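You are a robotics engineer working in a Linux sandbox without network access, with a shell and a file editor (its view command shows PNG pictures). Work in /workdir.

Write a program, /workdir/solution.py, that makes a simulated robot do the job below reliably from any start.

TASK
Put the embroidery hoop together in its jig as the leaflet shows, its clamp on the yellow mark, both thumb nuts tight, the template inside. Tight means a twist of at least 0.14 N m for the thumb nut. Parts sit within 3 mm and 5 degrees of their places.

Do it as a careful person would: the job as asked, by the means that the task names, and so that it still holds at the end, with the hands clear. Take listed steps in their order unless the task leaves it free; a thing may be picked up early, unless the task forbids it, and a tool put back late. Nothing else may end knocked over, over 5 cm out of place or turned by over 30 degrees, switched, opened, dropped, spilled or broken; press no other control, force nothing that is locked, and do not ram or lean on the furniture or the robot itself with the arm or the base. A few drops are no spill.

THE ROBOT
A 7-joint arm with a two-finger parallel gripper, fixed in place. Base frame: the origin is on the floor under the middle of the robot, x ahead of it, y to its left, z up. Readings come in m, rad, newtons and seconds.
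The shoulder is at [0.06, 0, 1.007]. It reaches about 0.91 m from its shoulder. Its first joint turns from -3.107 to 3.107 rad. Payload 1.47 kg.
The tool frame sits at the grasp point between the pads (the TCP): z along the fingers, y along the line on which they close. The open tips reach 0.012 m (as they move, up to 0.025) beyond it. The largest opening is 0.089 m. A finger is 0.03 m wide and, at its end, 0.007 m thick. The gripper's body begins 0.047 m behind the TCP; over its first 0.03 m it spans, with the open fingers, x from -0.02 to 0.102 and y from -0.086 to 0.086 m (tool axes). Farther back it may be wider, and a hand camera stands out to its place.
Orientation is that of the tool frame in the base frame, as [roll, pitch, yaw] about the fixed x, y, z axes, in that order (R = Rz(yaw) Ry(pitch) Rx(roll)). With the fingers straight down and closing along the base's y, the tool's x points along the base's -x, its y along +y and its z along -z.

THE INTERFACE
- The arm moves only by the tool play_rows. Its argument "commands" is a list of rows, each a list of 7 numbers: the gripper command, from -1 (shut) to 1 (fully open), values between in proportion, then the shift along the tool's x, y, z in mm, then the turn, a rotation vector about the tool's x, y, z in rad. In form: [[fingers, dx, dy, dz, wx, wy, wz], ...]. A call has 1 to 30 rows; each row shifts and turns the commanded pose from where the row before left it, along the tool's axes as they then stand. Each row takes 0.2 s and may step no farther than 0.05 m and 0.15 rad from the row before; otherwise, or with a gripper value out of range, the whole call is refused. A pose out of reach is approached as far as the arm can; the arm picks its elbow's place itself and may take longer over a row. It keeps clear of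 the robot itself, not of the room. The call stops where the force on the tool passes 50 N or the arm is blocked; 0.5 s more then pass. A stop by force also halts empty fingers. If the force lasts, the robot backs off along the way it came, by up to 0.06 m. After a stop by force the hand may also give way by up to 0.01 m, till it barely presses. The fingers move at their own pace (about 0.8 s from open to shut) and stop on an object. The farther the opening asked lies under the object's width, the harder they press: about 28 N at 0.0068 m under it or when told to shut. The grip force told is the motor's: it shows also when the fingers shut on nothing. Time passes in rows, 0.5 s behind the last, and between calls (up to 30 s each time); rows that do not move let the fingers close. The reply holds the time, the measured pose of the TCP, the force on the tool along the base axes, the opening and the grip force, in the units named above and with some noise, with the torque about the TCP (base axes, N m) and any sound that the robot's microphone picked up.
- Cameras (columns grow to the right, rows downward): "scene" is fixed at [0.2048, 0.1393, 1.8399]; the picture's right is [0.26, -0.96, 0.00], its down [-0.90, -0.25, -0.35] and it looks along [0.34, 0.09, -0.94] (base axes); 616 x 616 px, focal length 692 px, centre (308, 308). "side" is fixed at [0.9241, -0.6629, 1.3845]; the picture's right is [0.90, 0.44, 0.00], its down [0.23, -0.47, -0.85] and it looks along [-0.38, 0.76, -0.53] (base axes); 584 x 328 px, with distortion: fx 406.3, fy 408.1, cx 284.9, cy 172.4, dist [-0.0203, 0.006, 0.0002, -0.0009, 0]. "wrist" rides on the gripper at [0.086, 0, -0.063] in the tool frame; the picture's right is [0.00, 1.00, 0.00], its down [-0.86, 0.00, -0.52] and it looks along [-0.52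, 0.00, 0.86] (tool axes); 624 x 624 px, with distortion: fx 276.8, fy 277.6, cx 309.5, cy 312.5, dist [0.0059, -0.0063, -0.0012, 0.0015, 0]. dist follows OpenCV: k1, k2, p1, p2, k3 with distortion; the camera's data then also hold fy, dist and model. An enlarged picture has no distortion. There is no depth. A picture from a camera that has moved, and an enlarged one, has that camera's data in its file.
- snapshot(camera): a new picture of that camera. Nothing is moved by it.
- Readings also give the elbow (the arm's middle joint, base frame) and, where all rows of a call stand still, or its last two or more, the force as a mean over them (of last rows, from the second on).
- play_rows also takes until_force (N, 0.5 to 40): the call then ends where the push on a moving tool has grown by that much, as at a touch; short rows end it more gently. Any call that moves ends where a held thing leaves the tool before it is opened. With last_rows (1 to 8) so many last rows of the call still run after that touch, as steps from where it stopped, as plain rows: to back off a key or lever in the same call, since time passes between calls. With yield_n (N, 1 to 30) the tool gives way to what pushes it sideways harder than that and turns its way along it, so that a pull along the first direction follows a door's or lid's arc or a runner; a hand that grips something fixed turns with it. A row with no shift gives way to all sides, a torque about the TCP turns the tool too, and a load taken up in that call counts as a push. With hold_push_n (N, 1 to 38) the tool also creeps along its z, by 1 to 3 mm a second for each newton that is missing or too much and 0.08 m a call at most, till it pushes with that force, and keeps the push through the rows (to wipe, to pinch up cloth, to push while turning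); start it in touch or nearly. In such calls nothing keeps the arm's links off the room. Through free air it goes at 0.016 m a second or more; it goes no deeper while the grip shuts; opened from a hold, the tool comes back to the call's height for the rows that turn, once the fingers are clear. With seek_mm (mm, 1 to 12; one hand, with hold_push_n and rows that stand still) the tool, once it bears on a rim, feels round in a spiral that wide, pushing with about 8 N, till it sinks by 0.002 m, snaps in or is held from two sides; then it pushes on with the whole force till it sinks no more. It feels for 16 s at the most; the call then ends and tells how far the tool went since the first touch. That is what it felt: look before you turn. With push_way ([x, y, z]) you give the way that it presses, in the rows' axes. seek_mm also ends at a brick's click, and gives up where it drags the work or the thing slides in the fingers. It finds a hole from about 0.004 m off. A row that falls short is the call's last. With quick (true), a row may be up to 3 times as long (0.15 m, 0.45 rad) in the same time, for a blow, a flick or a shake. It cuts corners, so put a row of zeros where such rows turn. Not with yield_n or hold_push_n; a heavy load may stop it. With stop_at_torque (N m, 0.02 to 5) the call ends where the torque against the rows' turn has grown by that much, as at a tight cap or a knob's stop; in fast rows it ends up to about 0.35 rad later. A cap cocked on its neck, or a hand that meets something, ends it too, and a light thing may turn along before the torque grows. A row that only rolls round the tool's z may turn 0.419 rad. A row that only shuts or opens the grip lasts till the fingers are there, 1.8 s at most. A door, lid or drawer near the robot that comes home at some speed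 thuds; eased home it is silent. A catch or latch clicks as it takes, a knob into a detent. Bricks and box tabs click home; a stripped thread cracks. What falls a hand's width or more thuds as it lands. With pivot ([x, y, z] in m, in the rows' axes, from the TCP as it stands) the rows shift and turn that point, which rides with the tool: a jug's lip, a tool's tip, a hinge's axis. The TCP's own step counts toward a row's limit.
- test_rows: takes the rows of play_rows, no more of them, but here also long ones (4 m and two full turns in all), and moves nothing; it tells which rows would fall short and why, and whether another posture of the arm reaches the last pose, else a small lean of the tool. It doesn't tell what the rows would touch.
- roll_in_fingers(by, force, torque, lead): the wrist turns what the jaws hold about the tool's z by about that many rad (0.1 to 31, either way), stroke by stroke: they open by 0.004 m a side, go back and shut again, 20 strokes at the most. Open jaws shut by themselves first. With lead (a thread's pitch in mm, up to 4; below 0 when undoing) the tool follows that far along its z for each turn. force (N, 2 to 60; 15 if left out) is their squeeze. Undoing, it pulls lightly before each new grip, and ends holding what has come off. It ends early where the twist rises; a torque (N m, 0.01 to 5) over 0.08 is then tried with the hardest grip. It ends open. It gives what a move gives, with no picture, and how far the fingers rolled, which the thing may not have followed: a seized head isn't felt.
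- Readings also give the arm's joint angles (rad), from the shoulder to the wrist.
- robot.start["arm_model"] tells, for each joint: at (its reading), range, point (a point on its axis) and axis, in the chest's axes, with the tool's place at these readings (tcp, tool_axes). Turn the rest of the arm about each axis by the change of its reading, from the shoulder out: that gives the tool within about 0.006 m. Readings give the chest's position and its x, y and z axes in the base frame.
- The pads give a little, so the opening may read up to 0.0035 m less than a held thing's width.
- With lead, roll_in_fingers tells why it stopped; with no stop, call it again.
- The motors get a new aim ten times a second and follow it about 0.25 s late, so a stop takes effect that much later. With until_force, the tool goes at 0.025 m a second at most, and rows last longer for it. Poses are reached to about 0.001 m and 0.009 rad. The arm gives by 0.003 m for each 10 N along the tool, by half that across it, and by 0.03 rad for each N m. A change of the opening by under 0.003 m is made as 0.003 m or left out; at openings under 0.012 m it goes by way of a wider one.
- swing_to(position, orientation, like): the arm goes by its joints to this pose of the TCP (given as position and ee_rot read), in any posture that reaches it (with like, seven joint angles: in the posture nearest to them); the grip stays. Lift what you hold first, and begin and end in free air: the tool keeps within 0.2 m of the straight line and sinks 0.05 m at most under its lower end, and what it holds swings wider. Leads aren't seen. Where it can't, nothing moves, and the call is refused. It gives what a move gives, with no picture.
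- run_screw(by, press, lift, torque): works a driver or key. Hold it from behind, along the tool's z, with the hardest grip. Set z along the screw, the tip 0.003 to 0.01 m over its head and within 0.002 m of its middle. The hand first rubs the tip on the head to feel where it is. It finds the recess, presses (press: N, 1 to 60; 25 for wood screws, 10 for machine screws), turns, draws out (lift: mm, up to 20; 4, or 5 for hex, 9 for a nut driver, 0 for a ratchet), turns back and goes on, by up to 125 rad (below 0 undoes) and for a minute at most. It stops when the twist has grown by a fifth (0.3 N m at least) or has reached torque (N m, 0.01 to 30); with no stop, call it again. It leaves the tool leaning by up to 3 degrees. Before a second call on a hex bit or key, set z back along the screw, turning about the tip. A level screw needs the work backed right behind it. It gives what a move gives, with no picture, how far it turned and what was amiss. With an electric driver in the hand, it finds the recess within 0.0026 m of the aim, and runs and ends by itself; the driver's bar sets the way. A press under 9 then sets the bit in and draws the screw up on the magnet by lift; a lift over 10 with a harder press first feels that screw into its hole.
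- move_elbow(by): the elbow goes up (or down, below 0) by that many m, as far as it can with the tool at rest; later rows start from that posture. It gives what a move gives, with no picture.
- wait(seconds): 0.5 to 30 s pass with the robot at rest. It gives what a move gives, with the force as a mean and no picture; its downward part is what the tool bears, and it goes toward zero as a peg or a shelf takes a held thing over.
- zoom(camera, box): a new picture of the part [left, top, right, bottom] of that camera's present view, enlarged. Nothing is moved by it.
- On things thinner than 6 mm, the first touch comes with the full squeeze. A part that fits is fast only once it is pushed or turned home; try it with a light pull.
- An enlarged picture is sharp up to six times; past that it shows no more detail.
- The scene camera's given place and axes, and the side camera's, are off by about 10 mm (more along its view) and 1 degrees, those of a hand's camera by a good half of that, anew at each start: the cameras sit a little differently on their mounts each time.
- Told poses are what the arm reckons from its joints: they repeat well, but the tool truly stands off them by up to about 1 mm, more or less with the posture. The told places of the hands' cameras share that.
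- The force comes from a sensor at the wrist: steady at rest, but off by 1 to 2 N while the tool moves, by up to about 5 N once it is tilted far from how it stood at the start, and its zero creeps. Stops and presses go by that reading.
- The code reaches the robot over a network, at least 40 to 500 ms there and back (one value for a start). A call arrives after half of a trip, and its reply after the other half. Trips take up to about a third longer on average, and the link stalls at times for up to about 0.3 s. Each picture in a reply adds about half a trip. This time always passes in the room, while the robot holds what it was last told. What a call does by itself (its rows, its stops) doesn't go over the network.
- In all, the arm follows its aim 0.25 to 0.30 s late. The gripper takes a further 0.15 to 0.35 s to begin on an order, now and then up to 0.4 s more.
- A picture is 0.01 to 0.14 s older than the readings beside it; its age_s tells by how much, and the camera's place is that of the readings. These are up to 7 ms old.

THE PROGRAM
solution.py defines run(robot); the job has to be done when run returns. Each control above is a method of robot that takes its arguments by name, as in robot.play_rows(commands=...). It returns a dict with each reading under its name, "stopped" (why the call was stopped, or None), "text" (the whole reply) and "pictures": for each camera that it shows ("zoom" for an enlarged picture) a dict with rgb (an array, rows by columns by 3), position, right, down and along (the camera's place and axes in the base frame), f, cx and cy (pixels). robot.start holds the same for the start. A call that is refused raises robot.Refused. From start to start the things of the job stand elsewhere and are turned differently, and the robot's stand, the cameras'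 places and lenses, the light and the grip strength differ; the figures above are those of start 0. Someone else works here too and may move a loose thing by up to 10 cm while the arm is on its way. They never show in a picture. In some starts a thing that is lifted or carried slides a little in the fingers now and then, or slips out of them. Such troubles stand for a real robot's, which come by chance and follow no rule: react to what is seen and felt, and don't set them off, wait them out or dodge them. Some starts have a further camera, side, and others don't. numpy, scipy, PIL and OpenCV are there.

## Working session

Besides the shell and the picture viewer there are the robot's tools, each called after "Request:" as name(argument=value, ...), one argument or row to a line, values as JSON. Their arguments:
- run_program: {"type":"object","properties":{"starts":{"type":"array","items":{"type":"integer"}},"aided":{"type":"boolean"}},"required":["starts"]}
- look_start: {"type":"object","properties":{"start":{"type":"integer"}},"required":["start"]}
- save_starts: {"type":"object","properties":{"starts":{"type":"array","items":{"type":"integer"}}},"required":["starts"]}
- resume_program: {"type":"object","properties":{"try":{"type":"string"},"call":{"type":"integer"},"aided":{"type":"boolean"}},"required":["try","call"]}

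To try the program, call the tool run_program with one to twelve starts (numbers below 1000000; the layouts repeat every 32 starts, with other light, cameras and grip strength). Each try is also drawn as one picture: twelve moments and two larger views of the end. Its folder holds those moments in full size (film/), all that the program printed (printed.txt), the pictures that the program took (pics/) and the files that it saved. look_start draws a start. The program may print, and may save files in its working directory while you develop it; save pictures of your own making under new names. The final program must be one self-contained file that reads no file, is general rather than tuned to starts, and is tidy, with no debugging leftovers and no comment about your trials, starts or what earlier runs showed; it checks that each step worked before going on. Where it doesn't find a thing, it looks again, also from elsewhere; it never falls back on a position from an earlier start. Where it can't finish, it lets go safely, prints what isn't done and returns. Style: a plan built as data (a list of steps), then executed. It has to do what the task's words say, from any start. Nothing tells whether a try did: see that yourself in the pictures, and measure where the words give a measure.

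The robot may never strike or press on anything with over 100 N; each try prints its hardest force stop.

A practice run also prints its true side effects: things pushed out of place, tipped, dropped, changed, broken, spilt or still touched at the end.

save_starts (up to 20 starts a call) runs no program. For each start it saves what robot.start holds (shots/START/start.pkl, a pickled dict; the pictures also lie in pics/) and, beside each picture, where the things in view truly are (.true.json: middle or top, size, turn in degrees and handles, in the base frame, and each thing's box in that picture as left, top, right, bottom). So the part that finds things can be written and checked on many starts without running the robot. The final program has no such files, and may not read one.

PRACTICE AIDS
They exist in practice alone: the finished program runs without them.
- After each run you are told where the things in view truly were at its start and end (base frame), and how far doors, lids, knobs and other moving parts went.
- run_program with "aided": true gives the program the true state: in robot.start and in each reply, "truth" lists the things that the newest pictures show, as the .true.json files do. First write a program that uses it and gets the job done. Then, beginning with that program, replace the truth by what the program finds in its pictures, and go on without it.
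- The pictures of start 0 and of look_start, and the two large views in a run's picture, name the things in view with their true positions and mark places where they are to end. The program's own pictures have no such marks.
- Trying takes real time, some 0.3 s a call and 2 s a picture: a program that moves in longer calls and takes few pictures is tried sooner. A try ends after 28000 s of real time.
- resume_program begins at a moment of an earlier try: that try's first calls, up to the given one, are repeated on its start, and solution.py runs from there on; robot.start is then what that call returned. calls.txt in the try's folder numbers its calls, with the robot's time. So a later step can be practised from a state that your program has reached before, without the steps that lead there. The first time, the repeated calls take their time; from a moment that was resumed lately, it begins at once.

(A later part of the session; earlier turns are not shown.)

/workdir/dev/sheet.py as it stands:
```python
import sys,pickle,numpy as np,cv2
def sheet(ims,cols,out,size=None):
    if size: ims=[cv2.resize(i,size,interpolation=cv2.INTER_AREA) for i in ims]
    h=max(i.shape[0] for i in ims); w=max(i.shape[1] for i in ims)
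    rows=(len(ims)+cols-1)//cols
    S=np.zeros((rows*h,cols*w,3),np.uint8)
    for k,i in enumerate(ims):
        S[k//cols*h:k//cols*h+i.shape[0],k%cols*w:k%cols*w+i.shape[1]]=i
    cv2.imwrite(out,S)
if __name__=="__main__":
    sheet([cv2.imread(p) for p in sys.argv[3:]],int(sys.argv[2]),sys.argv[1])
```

```bash
cd /workdir; cat dev/x14.py; cat dev/tl.py; cat dev/torture4.py; grep -n "measure hoop arm" runs/021_start39/log.txt | awk '{print}' | cut -c1-220 | tail -150 | head -120
```

```text
exec(open('/workdir/dev/tl.py').read())
DRAW=False
import re,glob
# share of each part that the two searching views showed, at all earlier finds
out=[]
for f in sorted(glob.glob('/workdir/runs/01[2-9]*/log.txt')+glob.glob('/workdir/runs/021*/log.txt')):
    run=f.split('/')[-2]
    try: job,view,pics,log=load(run)
    except Exception as e: continue
    P=dict(pics)
    for l in open(f):
        if not (l.startswith('measure') and '#' in l): continue
        i=int(re.search(r'#(\d+)',l).group(1))
        j=i
        while P.get(j)=='z': j-=1
        if not (P.get(j)=='s' and any(P.get(j-k)=='s' for k in (3,4,5)) and not any(P.get(j-k)=='z' for k in (1,2,3,4))): continue
        j2=[j-k for k in (3,4,5) if P.get(j-k)=='s'][0]
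        name=' '.join(l.split()[1:3]); part=next((p for p in (OUTER,INNER,ARM,NUT) if p.name==name),TEMPLATE)
        q=float(re.search(r' (\d\.\d+) \[',l).group(1))
        if q<0.55: continue
        v=[float(x) for x in re.findall(r'-?\d+\.\d+',l.split('[')[1])]
        T=job.board@pose(np.array(v[:3])*MM,np.radians(v[3:6]))
        s=max(view(k).shows(apply(T,part.points)).mean() for k in (j,j2))
        e=re.search(r'err (\d+)',l)
        out.append((round(s,2),q,part.name,run,i,e and int(e.group(1))))
out.sort(); print(len(out)); [print(o) for o in out[:25]]
print('wrong ones kept:'); [print(o) for o in out if o[-1] and o[-1]>15 and o[1]*min(1,o[0]/0.8)>0.55]
exec(open('/workdir/solution.py').read())
import sys; sys.path.insert(0,'/workdir/dev'); os.makedirs('/tmp/ov',exist_ok=True); os.chdir('/tmp/ov')
from replay import *; from sheet import sheet
def load(run):
    R=Replay(run); job=Assembly(R); f=f'/workdir/runs/{run}/cal2.pkl'
    if not os.path.exists(f):
        with contextlib.redirect_stdout(io.StringIO()):
            job.board=job.jig=job.find_jig(); job.calibrate()
        pickle.dump((job.jig,job.arm.mount,job.arm.gains),open(f,'wb'))
    job.jig,job.arm.mount,job.arm.gains=pickle.load(open(f,'rb')); job.board=job.jig
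    def view(i):
        for j in range(i,-1,-1):
            if 'position' in R.log[j][2]: job.arm.reply=R.log[j][2]; break
        return job.arm.wrist_view(list(unpack(R.log[i][2])['pictures'].values())[0])
    pics=[(i,n[0]) for i,(n,k,r) in enumerate(R.log) if n in('snapshot','zoom')]
    return job,view,pics,R.log
def ovs(names,cols=1,size=None): sheet([cv2.imread('/tmp/ov/ov_%03d.jpg'%int(n[2:])) for n in names],cols,'/workdir/dev/s1.png',size)
# ---- practice only: lay the arms down upside down or on their side
MOST_TRIES = 40
_plan0, _pick0, _choose0 = plan, Workplace.pick, Workplace.choose
def plan(): return _plan0()[:4]
SCRIPT = {2: ["top", "turn", None, None], 3: ["side", None, "drag", "side2", "drag", None]}
def _pick(self, thing, seats):
    script = SCRIPT.get(len(self.placed), [])
    kind = script.pop(0) if thing.part is ARM and script else None
    if kind is None: return _pick0(self, thing, seats)
    note("-- forced", kind)
    rng = np.random.default_rng(int(self.arm.reply["time"] * 100))
    keep = ARM.grasps
    on_top = pose((0, 0, 1.6 * MM), (0, -0.145, 0)) @ TURNED_OVER
    if kind == "drag":
        ARM.grasps = []
        try: return _pick0(self, thing, seats)
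        finally: ARM.grasps = keep
    if kind == "top":
        options = [(Grasp(41, 0, -9, -np.pi / 2, 32, -0.45, play=10, direct=False), pose(turn=(0, -1.68, 0)))]
    elif kind == "turn":
        options = [(Grasp(60, 0, 1.5, s * np.pi / 2, 32, 0, play=10, lying=on_top, direct=False), on_top) for s in (1, -1)]
    else:
        options = [(Grasp(75.5, s * 8, 4.0, (s < 0) * np.pi, 3, -0.4, play=14, direct=False), pose(turn=(s * np.pi / 2, 0, 0))) for s in (1, -1)]
    ARM.grasps = [g for g, _ in options]
    try:
        grasp, _, _ = self.choose(thing, [], ARM.grasps)
        if grasp is None:
            note("-- not possible"); ARM.grasps = keep
            return _pick0(self, thing, seats)
        ARM.grasps = [grasp]
        _pick0(self, thing, [])
    finally: ARM.grasps = keep
    lying = next(L for g, L in options if g is grasp)
    near = self.obstacles()
    places = [self.board @ ARM.resting(spin(t) @ lying, (x, y), BOARD_Z) for x in np.arange(-0.2, 0.15, 0.04) for y in (-0.15, -0.185, -0.215) for t in np.arange(0, 6.2, np.pi / 6)]
    def cost(T):
        free = gaps(apply(T @ shift(z=3 * MM), ARM.points), self.bodies() + [(ARM_REST, self.board)]).min()
        above = shift(z=0.005) @ T @ inv(self.grip)
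        wish = 3 * abs(wrap(heading(T) - self.kinematics.bearing(T) - np.pi)) if kind == "turn" else 0.1 * apart(self.arm.aim, above)[1]
        return self.strain(above, self.arm.opening + 0.008, near) + 100 * max(0, 0.035 - free) + wish + 0.2 * rng.random()
    T = min(places, key=cost)
    note("-- lay", round(cost(T), 2), show(inv(self.board) @ T))
    self.free_place = lambda thing: T @ inv(self.grip)
    try: self.put_aside()
    finally: del self.free_place
    raise Trouble("laid down on purpose")
Workplace.pick = _pick
Assembly.true_up = lambda self: False
279:measure hoop arm 0.25 [-276.7 -23.7 -6.0 | -87.6 -24.4 24.4] [0.25, 0.29] #720 err 362 tilt 90/0 ov184
280:measure hoop arm 0.19 [-241.3 24.2 -16.0 | 0.0 -0.0 128.7] [0.19, 0.16] #721 err 374 tilt 0/0 ov185
281:measure hoop arm 0.22 [-311.5 -16.1 -16.0 | -0.0 0.0 18.8] [0.22, 0.17] #722 err 390 tilt 0/0 ov186
282:measure hoop arm 0.2 [-247.1 4.2 -16.0 | 0.0 0.0 -163.9] [0.2, 0.14] #723 err 388 tilt 0/0 ov187
293:measure hoop arm 0.3 [-315.4 69.8 -6.0 | -42.2 100.5 -100.4] [0.3, 0.19] #752 err 443 tilt 90/0 ov195
295:measure hoop arm 0.37 [-252.3 29.8 -6.6 | 45.2 14.3 146.4] [0.37, 0.34] #762 err 382 tilt 35/0 ov196
296:measure hoop arm 0.27 [-309.5 64.8 -0.1 | 79.6 -49.9 -49.9] [0.27, 0.29] #763 err 412 tilt 90/0 ov197
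297:measure hoop arm 0.29 [-313.4 62.0 -15.9 | -0.0 -0.0 -61.7] [0.29, 0.23] #764 err 408 tilt 0/0 ov198
298:measure hoop arm 0.2 [-292.6 -18.7 -16.3 | 7.7 -38.3 129.3] [0.2, 0.16] #765 err 425 tilt 31/0 ov199
299:measure hoop arm 0.22 [-325.9 62.3 -16.0 | -0.0 -0.0 -88.8] [0.22, 0.15] #772 err 435 tilt 0/0 ov200
300:measure hoop arm 0.24 [-272.9 -9.9 -0.0 | -31.2 -109.3 109.3] [0.24, 0.23] #773 err 414 tilt 90/0 ov201
301:measure hoop arm 0.28 [-271.8 65.7 -0.1 | 60.6 -81.3 -81.3] [0.28, 0.29] #774 err 399 tilt 90/0 ov202
302:measure hoop arm 0.24 [-254.2 47.1 -14.9 | -7.6 2.5 -147.6] [0.24, 0.26] #775 err 391 tilt 6/0 ov203
313:measure hoop arm 1.0 [-335.1 6.9 1.9 | -91.1 32.4 -52.7] [1.0, 0.19] #804 err 418 tilt 92/0 ov211
315:measure hoop arm 0.2 [-289.8 -15.2 -0.0 | -36.5 -105.2 105.2] [0.2, 0.21] #809 err 429 tilt 90/0 ov212
317:measure hoop arm 0.31 [-326.4 46.9 -16.0 | -0.0 -0.0 -32.9] [0.31, 0.21] #817 err 409 tilt 0/0 ov213
318:measure hoop arm 0.34 [-316.1 -8.8 24.1 | -1.6 44.1 5.8] [0.34, 0.31] #818 err 395 tilt 44/0 ov214
319:measure hoop arm 0.25 [-283.5 -19.7 -16.0 | -0.0 -0.0 51.9] [0.25, 0.17] #819 err 372 tilt 0/0 ov215
320:measure hoop arm 0.26 [-278.4 -18.9 -16.0 | -0.0 0.0 149.9] [0.26, 0.19] #820 err 416 tilt 0/0 ov216
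321:measure hoop arm 0.31 [-293.8 -12.9 1.6 | 73.5 117.5 79.6] [0.31, 0.37] #827 err 414 tilt 117/0 ov217
322:measure hoop arm 0.2 [-307.9 -17.1 -16.0 | 0.0 0.0 21.7] [0.2, 0.16] #828 err 387 tilt 0/0 ov218
323:measure hoop arm 0.22 [-255.9 -8.3 0.0 | 0.3 -127.1 -127.2] [0.22, 0.25] #829 err 398 tilt 90/0 ov219
324:measure hoop arm 0.2 [-244.1 -14.0 0.0 | 13.8 -120.4 -120.4] [0.2, 0.15] #830 err 387 tilt 90/0 ov220
335:measure hoop arm 0.33 [-266.2 -14.8 -0.0 | -84.8 -35.8 35.8] [0.33, 0.27] #859 err 358 tilt 90/0 ov228
337:measure hoop arm 0.25 [-322.5 53.4 0.0 | 80.0 -49.0 -49.0] [0.25, 0.24] #867 err 424 tilt 90/0 ov229
338:measure hoop arm 0.29 [-287.5 -16.7 -6.0 | -86.5 -29.2 29.2] [0.29, 0.17] #868 err 375 tilt 90/0 ov230
339:measure hoop arm 0.26 [-277.3 72.8 -6.1 | 85.3 -33.8 -33.8] [0.26, 0.23] #869 err 370 tilt 90/0 ov231
340:measure hoop arm 0.28 [-245.0 15.4 0.0 | 32.8 -108.0 -108.0] [0.28, 0.29] #870 err 386 tilt 90/0 ov232
341:measure hoop arm 0.23 [-330.5 36.2 0.0 | 90.0 -2.6 -2.6] [0.23, 0.23] #877 err 407 tilt 90/0 ov233
342:measure hoop arm 0.24 [-330.8 33.4 0.0 | 89.5 -11.1 -11.1] [0.24, 0.23] #878 err 410 tilt 90/0 ov234
343:measure hoop arm 0.19 [-242.9 13.1 -16.0 | -0.0 -0.0 -152.9] [0.19, 0.16] #879 err 382 tilt 0/0 ov235
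344:measure hoop arm 0.24 [-330.9 31.9 0.0 | 87.5 -24.8 -24.8] [0.24, 0.22] #880 err 416 tilt 90/0 ov236
355:measure hoop arm 0.35 [-335.8 10.0 0.0 | -82.8 41.8 -41.8] [0.35, 0.29] #909 err 419 tilt 90/0 ov244
357:measure hoop arm 0.27 [-442.5 84.6 46.4 | 8.1 1.2 -89.5] [0.27, 0.3] #917 err 554 tilt 7/0 ov245
358:measure hoop arm 0.31 [-254.8 5.9 9.7 | -0.5 120.9 -120.7] [0.31, 0.28] #918 err 395 tilt 90/0 ov246
359:measure hoop arm 0.33 [-307.0 53.4 15.9 | 73.7 -25.8 -64.9] [0.33, 0.28] #919 err 408 tilt 73/0 ov247
360:measure hoop arm 0.22 [-277.5 -7.0 -22.0 | 0.0 -0.0 179.3] [0.22, 0.13] #920 err 420 tilt 0/0 ov248
361:measure hoop arm 0.2 [-275.1 19.1 19.5 | 32.6 23.5 151.8] [0.2, 0.23] #927 err 409 tilt 29/0 ov249
362:measure hoop arm 0.23 [-281.8 -20.1 -16.0 | -0.0 -0.0 54.8] [0.23, 0.17] #928 err 372 tilt 0/0 ov250
363:measure hoop arm 0.26 [-283.0 -12.9 0.0 | -45.1 -97.9 97.9] [0.26, 0.25] #929 err 419 tilt 90/0 ov251
364:measure hoop arm 0.27 [-283.0 -12.9 0.0 | -45.0 -98.0 98.0] [0.27, 0.24] #930 err 419 tilt 90/0 ov252
375:measure hoop arm 0.93 [-332.6 5.3 -0.6 | -96.8 23.5 -49.1] [0.93, 0.28] #959 err 413 tilt 95/0 ov260
377:measure hoop arm 0.21 [-279.0 -12.5 0.0 | -40.0 -102.4 102.4] [0.21, 0.23] #964 err 417 tilt 90/0 ov261
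379:measure hoop arm 0.26 [-279.9 -14.1 -16.0 | -0.0 0.0 50.2] [0.26, 0.18] #972 err 368 tilt 0/0 ov262
380:measure hoop arm 0.24 [-287.6 -16.3 -16.0 | 0.0 -0.0 40.5] [0.24, 0.19] #973 err 372 tilt 0/0 ov263
381:measure hoop arm 0.26 [-314.6 -22.2 14.8 | -89.7 -8.4 8.4] [0.26, 0.23] #974 err 392 tilt 90/0 ov264
382:measure hoop arm 0.26 [-286.1 -19.4 -0.0 | -88.7 -18.0 18.0] [0.26, 0.2] #975 err 368 tilt 90/0 ov265
383:measure hoop arm 0.27 [-272.2 -18.2 0.0 | 1.9 -126.4 -126.4] [0.27, 0.29] #982 err 414 tilt 90/0 ov266
384:measure hoop arm 0.24 [-290.5 -19.6 -6.0 | 17.5 118.2 118.2] [0.24, 0.21] #983 err 429 tilt 90/0 ov267
385:measure hoop arm 0.29 [-260.0 -6.5 0.0 | 1.8 -126.4 -126.4] [0.29, 0.24] #984 err 402 tilt 90/0 ov268
386:measure hoop arm 0.3 [-333.3 33.9 -11.4 | 7.6 -39.9 -31.2] [0.3, 0.32] #985 err 426 tilt 40/0 ov269
397:measure hoop arm 0.29 [-246.2 51.8 0.0 | 74.8 -60.0 -60.0] [0.29, 0.28] #1014 err 356 tilt 90/0 ov277
399:measure hoop arm 0.25 [-310.8 -8.0 -0.0 | 87.6 24.1 24.1] [0.25, 0.23] #1024 err 387 tilt 90/0 ov278
400:measure hoop arm 0.28 [-311.2 -8.1 -0.0 | 88.0 22.0 22.0] [0.28, 0.23] #1025 err 387 tilt 90/0 ov279
401:measure hoop arm 0.25 [-307.7 -9.3 -0.0 | 86.6 28.7 28.7] [0.25, 0.19] #1026 err 385 tilt 90/0 ov280
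402:measure hoop arm 0.21 [-240.5 25.6 -16.1 | 0.0 -0.0 131.8] [0.21, 0.15] #1027 err 375 tilt 0/0 ov281
403:measure hoop arm 0.26 [-271.4 64.4 -16.0 | -0.0 -0.0 -115.2] [0.26, 0.2] #1035 err 396 tilt 0/0 ov282
404:measure hoop arm 0.29 [-259.6 -14.1 0.0 | 14.6 -119.9 -119.9] [0.29, 0.3] #1036 err 403 tilt 90/0 ov283
405:measure hoop arm 0.33 [-254.4 -12.3 0.0 | 15.8 -119.2 -119.2] [0.33, 0.15] #1037 err 397 tilt 90/0 ov284
406:measure hoop arm 0.23 [-240.2 24.4 -16.0 | 0.0 0.0 -139.0] [0.23, 0.18] #1038 err 374 tilt 0/0 ov285
417:measure hoop arm 0.37 [-248.5 47.9 9.2 | -71.0 55.7 -83.2] [0.37, 0.33] #1067 err 350 tilt 80/0 ov293
419:measure hoop arm 0.32 [-289.1 71.7 -11.6 | -60.0 21.2 -44.8] [0.32, 0.33] #1076 err 374 tilt 62/0 ov294
420:measure hoop arm 0.26 [-301.3 -6.3 0.1 | 59.6 82.6 82.6] [0.26, 0.23] #1077 err 414 tilt 90/0 ov295
421:measure hoop arm 0.25 [-323.2 -3.6 -0.0 | -89.9 6.2 -6.2] [0.25, 0.23] #1078 err 398 tilt 90/0 ov296
422:measure hoop arm 0.32 [-312.9 -15.6 -0.5 | -92.1 4.8 -8.6] [0.32, 0.29] #1079 err 388 tilt 92/0 ov297
423:measure hoop arm 0.24 [-270.6 0.6 -16.0 | 0.0 -0.0 117.2] [0.24, 0.2] #1086 err 396 tilt 0/0 ov298
424:measure hoop arm 0.23 [-245.5 7.5 -16.0 | -0.0 0.0 108.2] [0.23, 0.17] #1087 err 367 tilt 0/0 ov299
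425:measure hoop arm 0.2 [-280.7 -19.6 -19.7 | 13.7 -4.0 55.6] [0.2, 0.23] #1088 err 371 tilt 14/0 ov300
426:measure hoop arm 0.25 [-297.8 68.2 -15.1 | 1.1 -6.1 -73.6] [0.25, 0.22] #1089 err 400 tilt 6/0 ov301
437:measure hoop arm 0.25 [-241.7 34.1 -0.0 | 61.9 -79.7 -79.7] [0.25, 0.21] #1118 err 366 tilt 90/0 ov309
439:measure hoop arm 0.2 [-288.0 -20.9 -16.1 | 0.0 -0.0 137.6] [0.2, 0.16] #1126 err 422 tilt 0/0 ov310
440:measure hoop arm 0.27 [-309.1 -8.2 -0.0 | 82.1 43.7 43.7] [0.27, 0.22] #1127 err 393 tilt 90/0 ov311
441:measure hoop arm 0.23 [-249.7 24.3 -15.4 | 4.2 -1.1 168.2] [0.23, 0.25] #1128 err 392 tilt 3/0 ov312
442:measure hoop arm 0.32 [-305.9 -10.7 0.0 | 86.2 30.4 30.3] [0.32, 0.23] #1129 err 384 tilt 90/0 ov313
443:measure hoop arm 0.26 [-283.7 -16.2 0.0 | 25.6 113.1 113.1] [0.26, 0.27] #1136 err 419 tilt 90/0 ov314
444:measure hoop arm 0.25 [-323.8 50.1 -15.0 | -0.7 -6.3 -35.2] [0.25, 0.25] #1137 err 408 tilt 6/0 ov315
445:measure hoop arm 0.23 [-240.4 25.2 -16.0 | 0.0 0.0 -138.3] [0.23, 0.16] #1138 err 374 tilt 0/0 ov316
446:measure hoop arm 0.21 [-314.7 62.1 -16.0 | -0.0 -0.0 -111.4] [0.21, 0.16] #1139 err 437 tilt 0/0 ov317
457:measure hoop arm 0.34 [-332.0 4.4 0.0 | -85.1 34.7 -34.7] [0.34, 0.25] #1168 err 412 tilt 90/0 ov325
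459:measure hoop arm 0.57 [-486.3 19.1 29.6 | -77.3 -82.5 62.5] [0.57, 0.54] #1176 err 606 tilt 104/0 ov326
460:measure hoop arm 0.31 [-252.6 3.6 -6.0 | -21.0 116.1 -116.1] [0.31, 0.27] #1177 err 390 tilt 90/0 ov327
461:measure hoop arm 0.28 [-280.6 3.5 17.0 | -50.4 -64.9 121.9] [0.28, 0.2] #1178 err 416 tilt 65/0 ov328
462:measure hoop arm 0.27 [-311.4 24.3 -16.0 | 0.0 -0.0 23.4] [0.27, 0.21] #1179 err 392 tilt 0/0 ov329
466:measure hoop arm 0.7 [-432.5 -36.6 7.8 | -16.0 -103.9 -129.0] [0.7, 0.69] #1187 err 566 tilt 78/90 ov330
467:measure hoop arm 0.56 [-507.9 41.5 7.3 | -53.9 58.2 -74.0] [0.56, 0.39] #1188 err 608 tilt 73/0 ov331
468:measure hoop arm 0.51 [-407.1 -15.2 -21.2 | -2.1 3.2 179.6] [0.51, 0.42] #1189 err 548 tilt 2/90 ov332
469:measure hoop arm 0.48 [-265.3 12.1 -2.0 | -37.2 25.6 -167.3] [0.48, 0.26] #1190 err 400 tilt 30/0 ov333
473:measure hoop arm 0.21 [-318.8 0.2 -16.1 | -0.0 0.0 35.3] [0.21, 0.17] #1198 err 401 tilt 0/0 ov334
474:measure hoop arm 0.45 [-462.7 -35.3 49.9 | 0.8 -0.6 90.2] [0.45, 0.49] #1199 err 572 tilt 1/0 ov335
475:measure hoop arm 0.29 [-282.9 27.9 -6.0 | 86.5 29.3 29.3] [0.29, 0.26] #1200 err 363 tilt 90/0 ov336
476:measure hoop arm 0.27 [-298.6 -15.1 -16.0 | 0.0 0.0 131.8] [0.27, 0.17] #1201 err 430 tilt 0/0 ov337
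477:measure hoop arm 0.32 [-274.0 9.6 1.1 | -28.8 10.7 -161.2] [0.32, 0.31] #1208 err 409 tilt 21/0 ov338
478:measure hoop arm 0.44 [-482.2 -37.6 12.8 | -76.9 7.5 9.1] [0.44, 0.15] #1209 err 553 tilt 77/90 ov339
479:measure hoop arm 0.51 [-419.3 -15.4 -15.0 | -2.9 -2.9 179.6] [0.51, 0.35] #1210 err 559 tilt 3/90 ov340
480:measure hoop arm 0.2 [-302.3 6.0 17.5 | 26.9 8.0 145.3] [0.2, 0.22] #1211 err 434 tilt 21/0 ov341
491:measure hoop arm 0.28 [-338.8 35.5 0.0 | -73.5 62.4 -62.4] [0.28, 0.24] #1240 err 434 tilt 90/0 ov349
493:measure hoop arm 0.29 [-322.5 53.1 -15.9 | 0.0 -0.0 -44.2] [0.29, 0.22] #1248 err 409 tilt 0/0 ov350
494:measure hoop arm 0.21 [-281.5 -0.1 9.9 | 21.2 -16.2 114.5] [0.21, 0.22] #1249 err 403 tilt 22/0 ov351
495:measure hoop arm 0.25 [-271.4 -13.7 -14.5 | 2.3 -25.8 161.1] [0.25, 0.23] #1250 err 412 tilt 18/0 ov352
496:measure hoop arm 0.39 [-306.7 34.2 -0.0 | -89.8 -6.4 6.4] [0.39, 0.38] #1251 err 387 tilt 90/0 ov353
497:measure hoop arm 0.66 [-519.3 61.7 13.0 | 20.3 -21.9 -84.3] [0.66, 0.67] #1258 err 629 tilt 27/0 ov354
498:measure hoop arm 0.23 [-270.9 -9.3 0.0 | -30.7 -109.6 109.6] [0.23, 0.21] #1259 err 412 tilt 90/0 ov355
499:measure hoop arm 0.31 [-255.7 -8.4 -6.0 | 27.0 -112.2 -112.2] [0.31, 0.25] #1260 err 398 tilt 90/0 ov356
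500:measure hoop arm 0.22 [-258.3 -0.8 -11.4 | 23.4 -13.8 170.2] [0.22, 0.18] #1261 err 396 tilt 18/0 ov357
504:measure hoop arm 0.53 [-420.8 -57.0 -15.9 | 2.5 -0.6 -179.3] [0.53, 0.37] #1269 err 549 tilt 2/90 ov358
505:measure hoop arm 0.29 [-341.8 94.8 -38.0 | -1.8 3.3 -88.9] [0.29, 0.36] #1270 err 456 tilt 3/0 ov359
506:measure hoop arm 0.28 [-364.1 125.1 -17.4 | -2.7 7.1 -86.3] [0.28, 0.24] #1271 err 479 tilt 7/0 ov360
507:measure hoop arm 0.39 [-469.3 -57.1 -16.0 | -0.0 0.0 0.1] [0.39, 0.3] #1272 err 532 tilt 0/90 ov361
508:measure hoop arm 0.19 [-467.8 -22.1 -18.5 | -6.7 -11.4 -2.1] [0.19, 0.21] #1279 err 542 tilt 13/90 ov362
509:measure hoop arm 0.15 [-411.7 -21.5 -16.0 | 0.0 0.0 -179.8] [0.15, 0.13] #1280 err 550 tilt 0/90 ov363
510:measure hoop arm 0.11 [-387.9 -21.6 -16.0 | 0.0 0.0 -180.0] [0.11, 0.06] #1281 err 527 tilt 0/90 ov364
511:measure hoop arm 0.3 [-484.5 -38.6 -7.3 | -82.8 -0.9 -0.8] [0.3, 0.29] #1282 err 554 tilt 83/90 ov365
522:measure hoop arm 0.38 [-331.9 3.9 -5.5 | -96.1 24.4 -48.4] [0.38, 0.22] #1311 err 412 tilt 95/0 ov373
524:measure hoop arm 0.26 [-253.5 9.7 -6.0 | 28.8 111.0 111.0] [0.26, 0.25] #1319 err 389 tilt 90/0 ov374
525:measure hoop arm 0.56 [-507.9 19.8 14.1 | -65.8 -69.7 69.2] [0.46, 0.56] #1320 err 626 tilt 88/0 ov375
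526:measure hoop arm 0.23 [-272.5 2.8 -0.0 | 86.0 31.2 31.2] [0.23, 0.23] #1321 err 351 tilt 90/0 ov376
527:measure hoop arm 0.26 [-252.6 3.2 -6.0 | -21.8 115.6 -115.6] [0.26, 0.26] #1322 err 390 tilt 90/0 ov377
531:measure hoop arm 0.51 [-420.4 -8.8 -22.0 | -0.0 -0.0 -179.9] [0.51, 0.41] #1330 err 562 tilt 0/90 ov378
532:measure hoop arm 0.28 [-389.5 90.5 3.7 | -7.5 10.5 -87.1] [0.28, 0.34] #1331 err 498 tilt 12/0 ov379
533:measure hoop arm 0.34 [-435.9 -14.2 -18.7 | 0.1 -5.0 90.6] [0.34, 0.34] #1332 err 546 tilt 4/0 ov380
```

```bash
cd /workdir; python dev/sheet.py dev/s1.png 2 runs/021_start39/ov_211.jpg runs/021_start39/ov_260.jpg runs/021_start39/ov_330.jpg runs/021_start39/ov_354.jpg; awk '/^measure hoop arm/ && $4>0.55' runs/021_start39/log.txt | cut -c1-200
```

```text
measure hoop arm 0.94 [201.8 -139.6 -1.2 | 0.0 -0.0 -0.0] [0.94, 0.93] #180 err 1 tilt 0/0 ov24
measure hoop arm 0.96 [202.1 -139.6 -1.0 | -0.0 -0.0 -0.0] [0.96, 0.89] #185 err 1 tilt 0/0 ov25
measure hoop arm 0.97 [201.3 -201.9 -1.1 | -0.0 0.0 0.1] [0.97, 0.98] #217 err 1 tilt 0/0 ov31
measure hoop arm 0.96 [201.6 -201.7 -1.1 | -0.0 0.0 -0.1] [0.96, 0.9] #222 err 1 tilt 0/0 ov32
measure hoop arm 0.69 [-175.0 -302.0 21.0 | -6.5 -20.3 9.0] [0.69, 0.42] #247 err 255 tilt 21/90 ov36
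measure hoop arm 0.56 [-356.8 -308.9 -7.8 | 86.8 -0.1 0.1] [0.56, 0.54] #263 err 424 tilt 87/90 ov41
measure hoop arm 0.81 [-299.7 74.7 -12.9 | -19.0 -16.9 -78.7] [0.81, 0.67] #291 err 405 tilt 23/0 ov49
measure hoop arm 0.66 [-563.1 -5.4 -2.4 | 112.4 110.9 27.6] [0.57, 0.66] #523 err 668 tilt 152/0 ov118
measure hoop arm 0.87 [-449.4 -21.3 -1.0 | -63.2 -66.2 69.9] [0.87, 0.9] #547 err 566 tilt 84/0 ov129
measure hoop arm 0.71 [-450.5 -40.7 -6.0 | 69.4 69.3 69.1] [0.71, 0.11] #564 err 551 tilt 90/0 ov134
measure hoop arm 0.69 [-450.5 31.9 -6.0 | -69.4 69.3 -69.1] [0.69, 0.57] #565 err 551 tilt 90/0 ov135
measure hoop arm 0.79 [-450.4 31.1 2.7 | -67.7 71.1 -66.6] [0.79, 0.52] #566 err 551 tilt 91/0 ov136
measure hoop arm 0.58 [-487.4 19.9 23.3 | -64.6 -76.5 72.6] [0.58, 0.39] #624 err 610 tilt 91/0 ov153
measure hoop arm 0.65 [-506.0 -30.3 -1.0 | 60.6 53.2 82.3] [0.65, 0.4] #635 err 608 tilt 72/0 ov157
measure hoop arm 0.85 [-433.1 38.5 0.1 | -62.2 56.3 -80.0] [0.85, 0.77] #647 err 534 tilt 76/0 ov162
measure hoop arm 1.0 [-280.0 -20.3 2.2 | -85.1 -29.9 10.6] [1.0, 0.29] #697 err 363 tilt 90/0 ov178
measure hoop arm 1.0 [-335.1 6.9 1.9 | -91.1 32.4 -52.7] [1.0, 0.19] #804 err 418 tilt 92/0 ov211
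measure hoop arm 0.93 [-332.6 5.3 -0.6 | -96.8 23.5 -49.1] [0.93, 0.28] #959 err 413 tilt 95/0 ov260
measure hoop arm 0.57 [-486.3 19.1 29.6 | -77.3 -82.5 62.5] [0.57, 0.54] #1176 err 606 tilt 104/0 ov326
measure hoop arm 0.7 [-432.5 -36.6 7.8 | -16.0 -103.9 -129.0] [0.7, 0.69] #1187 err 566 tilt 78/90 ov330
measure hoop arm 0.56 [-507.9 41.5 7.3 | -53.9 58.2 -74.0] [0.56, 0.39] #1188 err 608 tilt 73/0 ov331
measure hoop arm 0.66 [-519.3 61.7 13.0 | 20.3 -21.9 -84.3] [0.66, 0.67] #1258 err 629 tilt 27/0 ov354
measure hoop arm 0.56 [-507.9 19.8 14.1 | -65.8 -69.7 69.2] [0.46, 0.56] #1320 err 626 tilt 88/0 ov375
measure hoop arm 0.7 [-436.2 -20.8 5.3 | 71.2 52.3 88.6] [0.7, 0.32] #1340 err 539 tilt 78/0 ov383
measure hoop arm 0.79 [149.7 18.6 14.8 | -0.3 127.2 -127.2] [0.79, 0.02] #1437 err 16 tilt 90/0 ov416
```

View /workdir/dev/s1.png

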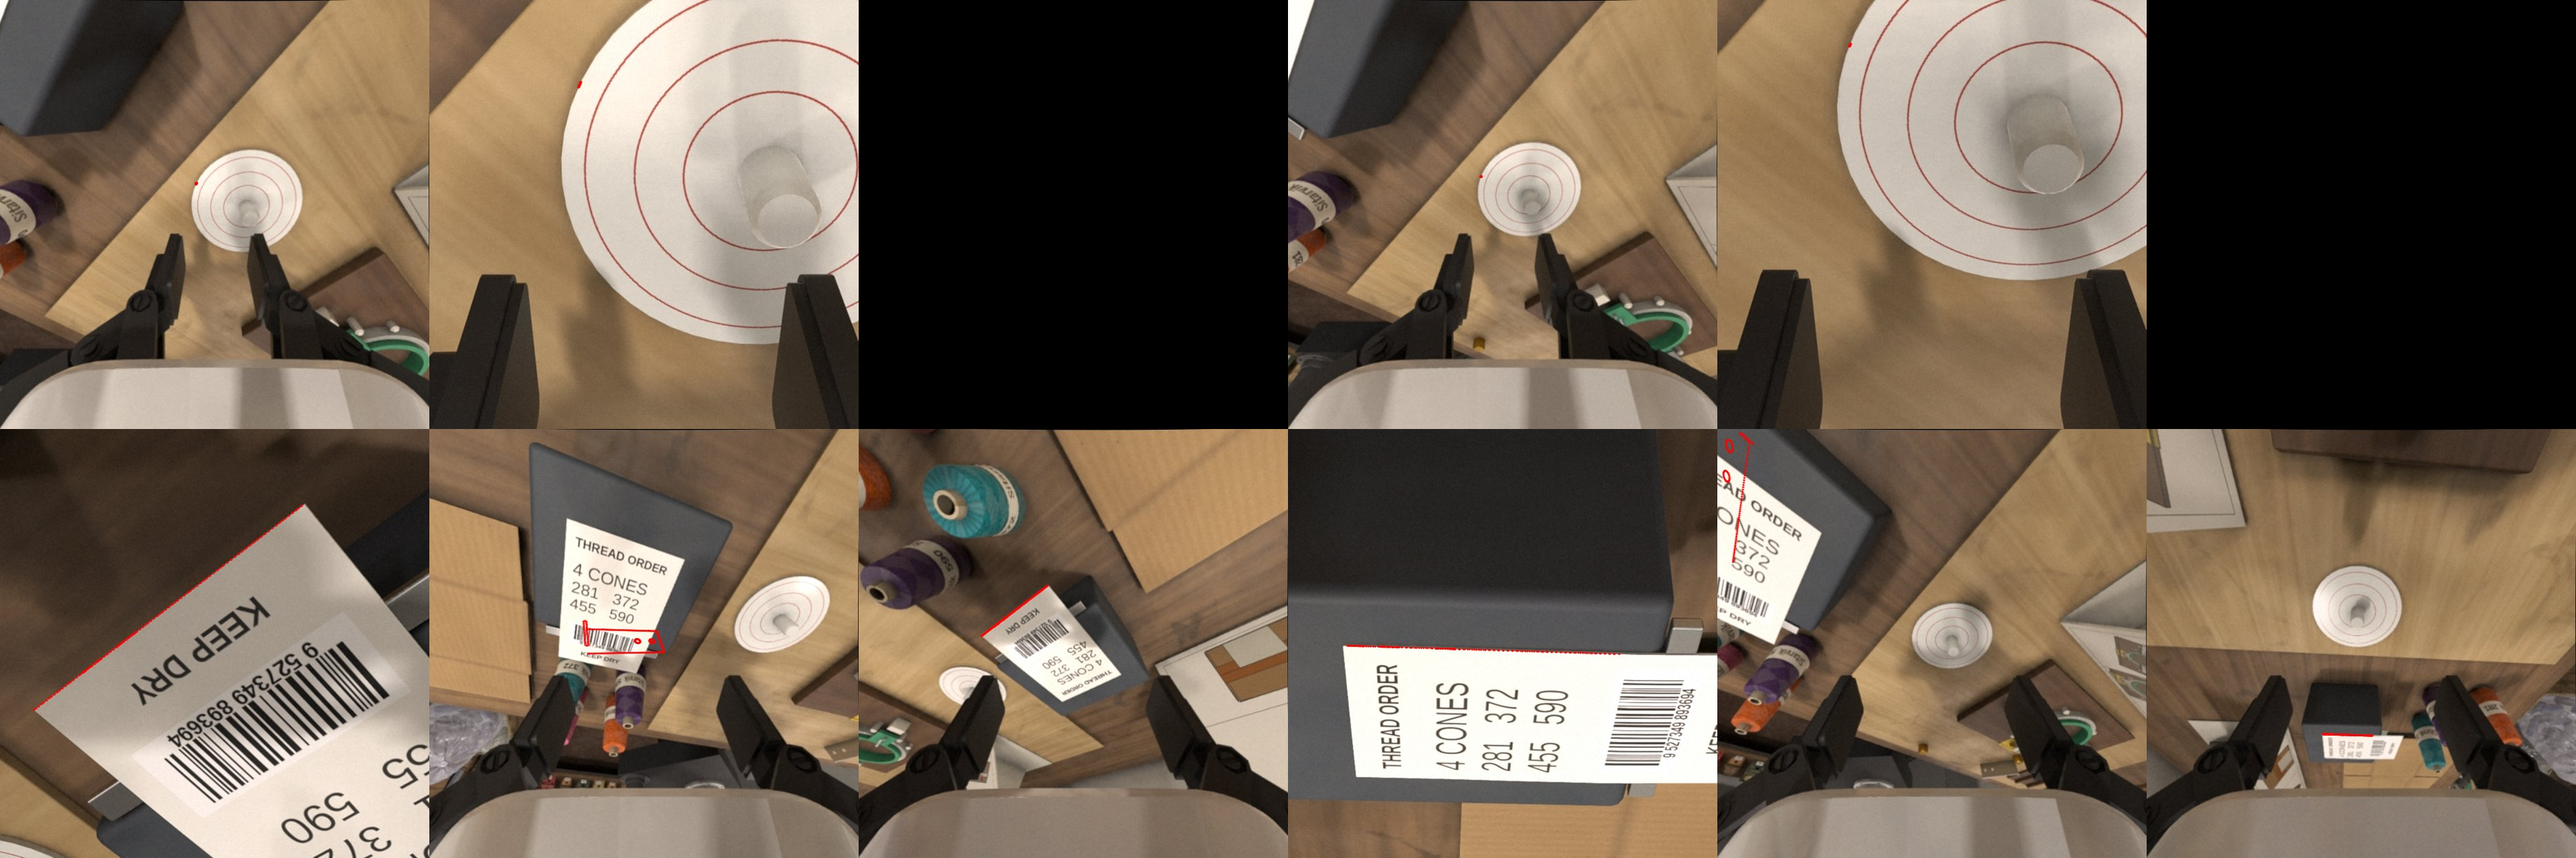

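```bash
cd /workdir; cat dev/ed.py; cat dev/build.py; cat dev/torture.py; ls dev
```

```text
def sub(p,a,b,n=1):
    p='/workdir/src/'+{'a':'a_geom','b':'b_solids','c':'c_parts','d':'d_vision','e':'e_arm','f':'f_job','g':'g_plan'}[p]+'.py'
    s=open(p).read(); assert s.count(a)==n,(p,a,s.count(a)); open(p,'w').write(s.replace(a,b))
import sys,glob
mode=sys.argv[1] if len(sys.argv)>1 else 'dev'
s=''.join(open(f).read() for f in sorted(glob.glob('/workdir/src/*.py')))
if mode=='final':
    s=''.join(l for l in s.splitlines(True) if not l.rstrip().endswith('# DEV'))
else:
    for f in sys.argv[2:]: s+='\n\n'+open(f).read()
    s+=open('/workdir/dev/hooks.py').read()
open('/workdir/solution.py','w').write(s)
compile(s,'solution.py','exec'); print(mode,len(s.splitlines()),'lines')
# ---- practice only: let parts go on their way, skip the screwing
MOST_TRIES = 90
BUDGET = {"outer ring": 1, "inner ring": 1, "hoop arm": 1, "thumb nut": 2, "template": 1}
_RNG, _DONE, _TRIES = [None], {}, {}
_put_in0, _play0, _sits0, _do0 = Assembly.put_in, Arm.play, Assembly.sits, Assembly.do
def _put_in(self, step, turn):
    if _RNG[0] is None: _RNG[0] = np.random.default_rng(int(abs(self.jig[0, 3]) * 1e7))
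    rng = _RNG[0]
    if _DONE.get(step, 0) < BUDGET[step.part.name]:
        _DONE[step] = _DONE.get(step, 0) + 1
        goal = self.raised(shift(*rng.uniform(-0.025, 0.025, 2)) @ self.seat(step) @ turn @ inv(self.grip))
        self.arm.drop = (goal[:3, 3], rng.uniform(0.0, 0.15))
        self.travel(goal)
        self.arm.drop = (goal[:3, 3], 9)
        self.arm.play([self.arm.aim])
    return _put_in0(self, step, turn)
def _play(self, poses, **options):
    drop = getattr(self, "drop", None)
    near = [] if drop is None else [k for k, T in enumerate(poses) if norm((T[:3, 3] - drop[0])[:2]) < drop[1]]
    if not near: return _play0(self, poses, **options)
    self.drop, k = None, near[0]
    if k > 24:
        _play0(self, poses[:k - 10]); poses, k = poses[k - 10:], 10
    batch = poses[:k + 3]; batch += [batch[-1]] * 3
    steps = [inv(a) @ b for a, b in zip([self.aim] + batch, batch)]
    wide = float(np.clip((self.opening + 0.02 - 0.0447) / 0.0441, -1, 1))
    rows = [[self.fingers if j < k - 1 else wide, *(s[:3, 3] / MM).tolist(), *rotvec(s).tolist()] for j, s in enumerate(steps)]
    note("-- released")
    self.call("play_rows", commands=rows)
    raise Trouble("released, not felt")
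def _screw_down(self, step, nut):
    if self.held is not None:
        nut.pose, self.held = self.arm.pose @ self.grip, None
        self.arm.screw(3.0, FIRM_TWIST)
def _sits(self, step, thing, directions):
    if step.screwed:
        thing.pose = shift(z=0.004) @ self.seat(step); return True
    return _sits0(self, step, thing, directions)
def _do(self, step, wanted):
    _TRIES[step] = _TRIES.get(step, 0) + 1
    if _TRIES[step] > 5 + 3 * BUDGET[step.part.name]: raise RuntimeError("stuck")
    return _do0(self, step, wanted)
Assembly.put_in, Arm.play, Assembly.screw_down, Assembly.sits, Assembly.do = _put_in, _play, _screw_down, _sits, _do
base.py
build.py
c1.py
calls.py
drift.py
e1.py
e2.py
e3.py
ed.py
f1.py
f1b.py
f2.py
f3.py
f4.py
f5.py
f6.py
hooks.py
jig7.pkl
jig7b.pkl
jig7c.pkl
jig7d.pkl
ld.py
lib.py
moved.py
pr.sh
reach.py
replay.py
s1.png
s2.png
shape.py
shape2.py
sheet.py
sol_010.py
sol_011.py
sol_015.py
sol_018.py
src_v1
src_v2
src_v3
t1.py
t2.py
t3.py
t4.py
t5.py
t6.py
t7.py
t8.py
t9.py
tl.py
torture.py
torture2.py
torture3.py
torture4.py
track.py
u1.py
u2.py
u3.py
u4.py
u5.py
v1.py
v2.py
v3.py
v4.py
v5.py
v6.py
v7.py
v8.py
v9.py
w1.py
w2.py
w3.py
x1.py
x10.py
x11.py
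x12.py
x13.py
x14.py
x2.py
x3.py
x4.py
x5.py
x6.py
x7.py
x8.py
x9.py
yaws.py
```

```bash
cd /workdir; grep -v "^measure\|^Trouble: no\|^survey" runs/021_start44/log.txt | cut -c1-200 | sed -n 1,90p
```

```text
jig [ 0.5546 -0.1605  0.762 ] -90.15 mount [ 84.6   0.7 -62. ] [0.88, 0.87, 0.79, 0.85, 0.87, 0.86]
== the outer ring in the jig, its clamp on the yellow mark 35.4
choose outer ring 1.37 [0.0 -70.6 26.4 | 0.0 180.0 0.0] rolls 1.55 -1.93
shut outer ring 0.024 27.7 [0.3, 0.3, 0.3] [-0.3 0.2 -0.4 | -0.1 0.1 -0.2]
grip outer ring [0.92] change [0.0 0.5 -0.1 | -0.1 -0.2 0.0] w 0.024 ov3
grip outer ring [0.86, 0.85, 0.85] change [0.1 -0.0 -0.1 | 0.0 -0.1 0.0] w 0.024 ov4
jig again 0.95 [0.0 0.1 -0.1 | -0.0 -0.0 -0.0] ov5
above [0.3 -0.0 13.1 | -0.1 -0.3 -0.1]
lowered [0.1 0.3 -0.1 | -0.1 -0.3 -0.1] True [0.3, -0.1, 0.5] [0.04, 0.09, -0.01]
jig again 0.9 [-0.2 0.2 0.1 | -0.0 0.0 -0.0] ov6
check outer ring 0.86 [0.0 0.5 0.4 | -0.0 0.1 0.0] middle off [0.1 0.5] ov7
== the inner ring in the outer ring 122.1
choose inner ring 1.33 [-9.6 -54.7 30.4 | 15.7 179.3 0.0] rolls -0.57 -1.72
choose inner ring 1.4 [0.0 -55.5 30.4 | 0.0 180.0 0.0] rolls -0.71 -1.92
shut inner ring 0.009 28.1 [0.0, -0.3, 0.2] [-0.3 -0.1 -0.7 | -0.0 0.1 -0.3]
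grip inner ring [0.91] change [-0.2 0.1 0.5 | -0.2 0.0 -0.0] w 0.009 ov11
grip inner ring [0.96] change [-0.0 -0.1 0.0 | -0.1 0.0 0.1] w 0.009 ov12
base 0.82 [0.6 0.4 0.1 | 0.0 -0.0 -0.2] ov13
above [0.3 0.3 14.0 | 0.0 -0.2 0.1]
lowered [0.0 0.7 6.4 | 0.0 -0.0 0.1] False [0.2, -0.4, -0.7] [0.07, 0.08, -0.01]
base 0.82 [0.3 0.4 0.1 | 0.0 -0.0 -0.1] ov14
check inner ring 0.94 [0.6 0.5 0.2 | -0.0 -0.0 -0.0] middle off [0.9 0.8] ov15
== the right arm on its ear 180.6
-- forced top
-- not possible
choose hoop arm 2.01 [41.0 0.0 16.7 | 180.0 0.0 0.0] rolls 0.72 1.06
shut hoop arm 0.0317 27.7 [0.0, -0.2, -0.2] [-0.5 -0.4 -0.3 | 0.1 0.1 -0.3]
grip hoop arm [0.94] change [0.2 0.2 0.0 | 0.2 0.1 0.2] w 0.0317 ov18
grip hoop arm [0.96] change [0.1 0.0 0.1 | -0.1 0.1 -0.0] w 0.0317 ov19
base 0.65 [0.3 1.1 0.0 | 0.0 0.0 0.1] ov20
above [-0.2 0.2 14.8 | 0.1 0.2 0.0]
lowered [0.4 -0.1 2.0 | 0.1 0.2 0.0] True [0.0, -0.3, -0.2] [0.0, 0.0, 0.0]
lowered [0.4 -0.3 0.5 | 0.0 0.1 0.0] False [-3.8, 0.1, 2.5] [0.04, 0.07, 0.03]
base 0.5 [-0.3 0.7 0.0 | 0.0 0.0 0.2] ov21
check hoop arm 0.97 [0.7 -0.3 0.1 | -0.0 0.0 -0.1] middle off [0.4 0.8] ov22
== the left arm on its ear 236.3
-- forced side
choose hoop arm 21.69 [75.5 17.4 31.9 | 114.7 114.7 -23.2] rolls -0.95 False
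choose hoop arm 21.69 [75.5 17.4 31.9 | 114.7 114.7 -23.2] rolls -0.95 False
shut hoop arm 0.0029 24.6 [-0.5, -1.5, -0.2] [0.2 -0.2 -0.3 | 0.0 0.0 -0.1]
grip hoop arm [0.99] change [0.0 0.3 -0.0 | -0.2 -0.2 -0.1] w 0.0029 ov25
-- lay 1.37 [56.6 -209.6 0.0 | 80.9 46.7 46.7]
!! Trouble: laid down on purpose
== the left arm on its ear 290.0
choose hoop arm 26.34 [84.8 0.0 -20.6 | 0.0 -34.1 -0.0] rolls -0.66 False
shut hoop arm 0.032 28.1 [0.4, -1.4, -1.1] [0.2 0.3 -0.5 | 0.2 0.1 0.1]
grip hoop arm [0.97] change [0.4 -0.4 0.2 | -0.3 0.1 0.5] w 0.032 ov29
place 0.65 2.55 [-120.2 -215.4 -5.3 | -78.6 -45.3 -98.6] [ 0.8128 -0.5974  0.      3.3601 -1.6448  1.1407  2.7262]
!! Trouble: a pose is out of reach
place 0.31 2.55 [-120.2 -215.4 -5.3 | -78.6 -45.3 -98.6] [ 0.8128 -0.5974  0.      3.3601 -1.6448  1.1407  2.7262]
!! Trouble: a pose is out of reach
place 0.76 2.55 [-120.2 -215.4 -5.3 | -78.6 -45.3 -98.6] [ 0.8128 -0.5974  0.      3.3601 -1.6448  1.1407  2.7262]
!! Trouble: a pose is out of reach
place 0.34 2.55 [-120.2 -215.4 -5.3 | -78.6 -45.3 -98.6] [ 0.8128 -0.5974  0.      3.3601 -1.6448  1.1407  2.7262]
!! Trouble: a pose is out of reach
place 0.76 2.55 [-120.2 -215.4 -5.3 | -78.6 -45.3 -98.6] [ 0.8128 -0.5974  0.      3.3601 -1.6448  1.1407  2.7262]
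!! Trouble: a pose is out of reach
place 0.34 2.55 [-120.2 -215.4 -5.3 | -78.6 -45.3 -98.6] [ 0.8128 -0.5974  0.      3.3601 -1.6448  1.1407  2.7262]
!! Trouble: a pose is out of reach
place 0.76 2.55 [-120.2 -215.4 -5.3 | -78.6 -45.3 -98.6] [ 0.8128 -0.5974  0.      3.3601 -1.6448  1.1407  2.7262]
!! Trouble: a pose is out of reach
place 0.34 2.55 [-120.2 -215.4 -5.3 | -78.6 -45.3 -98.6] [ 0.8128 -0.5974  0.      3.3601 -1.6448  1.1407  2.7262]
!! Trouble: a pose is out of reach
place 0.76 2.55 [-120.2 -215.4 -5.3 | -78.6 -45.3 -98.6] [ 0.8128 -0.5974  0.      3.3601 -1.6448  1.1407  2.7262]
!! Trouble: a pose is out of reach
place 0.34 2.55 [-120.2 -215.4 -5.3 | -78.6 -45.3 -98.6] [ 0.8128 -0.5974  0.      3.3601 -1.6448  1.1407  2.7262]
!! Trouble: a pose is out of reach
place 0.76 2.55 [-120.2 -215.4 -5.3 | -78.6 -45.3 -98.6] [ 0.8128 -0.5974  0.      3.3601 -1.6448  1.1407  2.7262]
!! Trouble: a pose is out of reach
place 0.34 2.55 [-120.2 -215.4 -5.3 | -78.6 -45.3 -98.6] [ 0.8128 -0.5974  0.      3.3601 -1.6448  1.1407  2.7262]
!! Trouble: a pose is out of reach
place 0.76 2.55 [-120.2 -215.4 -5.3 | -78.6 -45.3 -98.6] [ 0.8128 -0.5974  0.      3.3601 -1.6448  1.1407  2.7262]
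!! Trouble: a pose is out of reach
place 0.34 2.55 [-120.2 -215.4 -5.3 | -78.6 -45.3 -98.6] [ 0.8128 -0.5974  0.      3.3601 -1.6448  1.1407  2.7262]
!! Trouble: a pose is out of reach
place 0.76 2.55 [-120.2 -215.4 -5.3 | -78.6 -45.3 -98.6] [ 0.8128 -0.5974  0.      3.3601 -1.6448  1.1407  2.7262]
!! Trouble: a pose is out of reach
place 0.34 2.55 [-120.2 -215.4 -5.3 | -78.6 -45.3 -98.6] [ 0.8128 -0.5974  0.      3.3601 -1.6448  1.1407  2.7262]
!! Trouble: a pose is out of reach
place 0.76 2.55 [-120.2 -215.4 -5.3 | -78.6 -45.3 -98.6] [ 0.8128 -0.5974  0.      3.3601 -1.6448  1.1407  2.7262]
!! Trouble: a pose is out of reach
place 0.34 2.55 [-120.2 -215.4 -5.3 | -78.6 -45.3 -98.6] [ 0.8128 -0.5974  0.      3.3601 -1.6448  1.1407  2.7262]
!! Trouble: a pose is out of reach
place 0.76 2.55 [-120.2 -215.4 -5.3 | -78.6 -45.3 -98.6] [ 0.8128 -0.5974  0.      3.3601 -1.6448  1.1407  2.7262]
!! Trouble: a pose is out of reach
place 0.34 2.55 [-120.2 -215.4 -5.3 | -78.6 -45.3 -98.6] [ 0.8128 -0.5974  0.      3.3601 -1.6448  1.1407  2.7262]
!! Trouble: a pose is out of reach
place 0.76 2.55 [-120.2 -215.4 -5.3 | -78.6 -45.3 -98.6] [ 0.8128 -0.5974  0.      3.3601 -1.6448  1.1407  2.7262]
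!! Trouble: a pose is out of reach
place 0.34 2.55 [-120.2 -215.4 -5.3 | -78.6 -45.3 -98.6] [ 0.8128 -0.5974  0.      3.3601 -1.6448  1.1407  2.7262]
```

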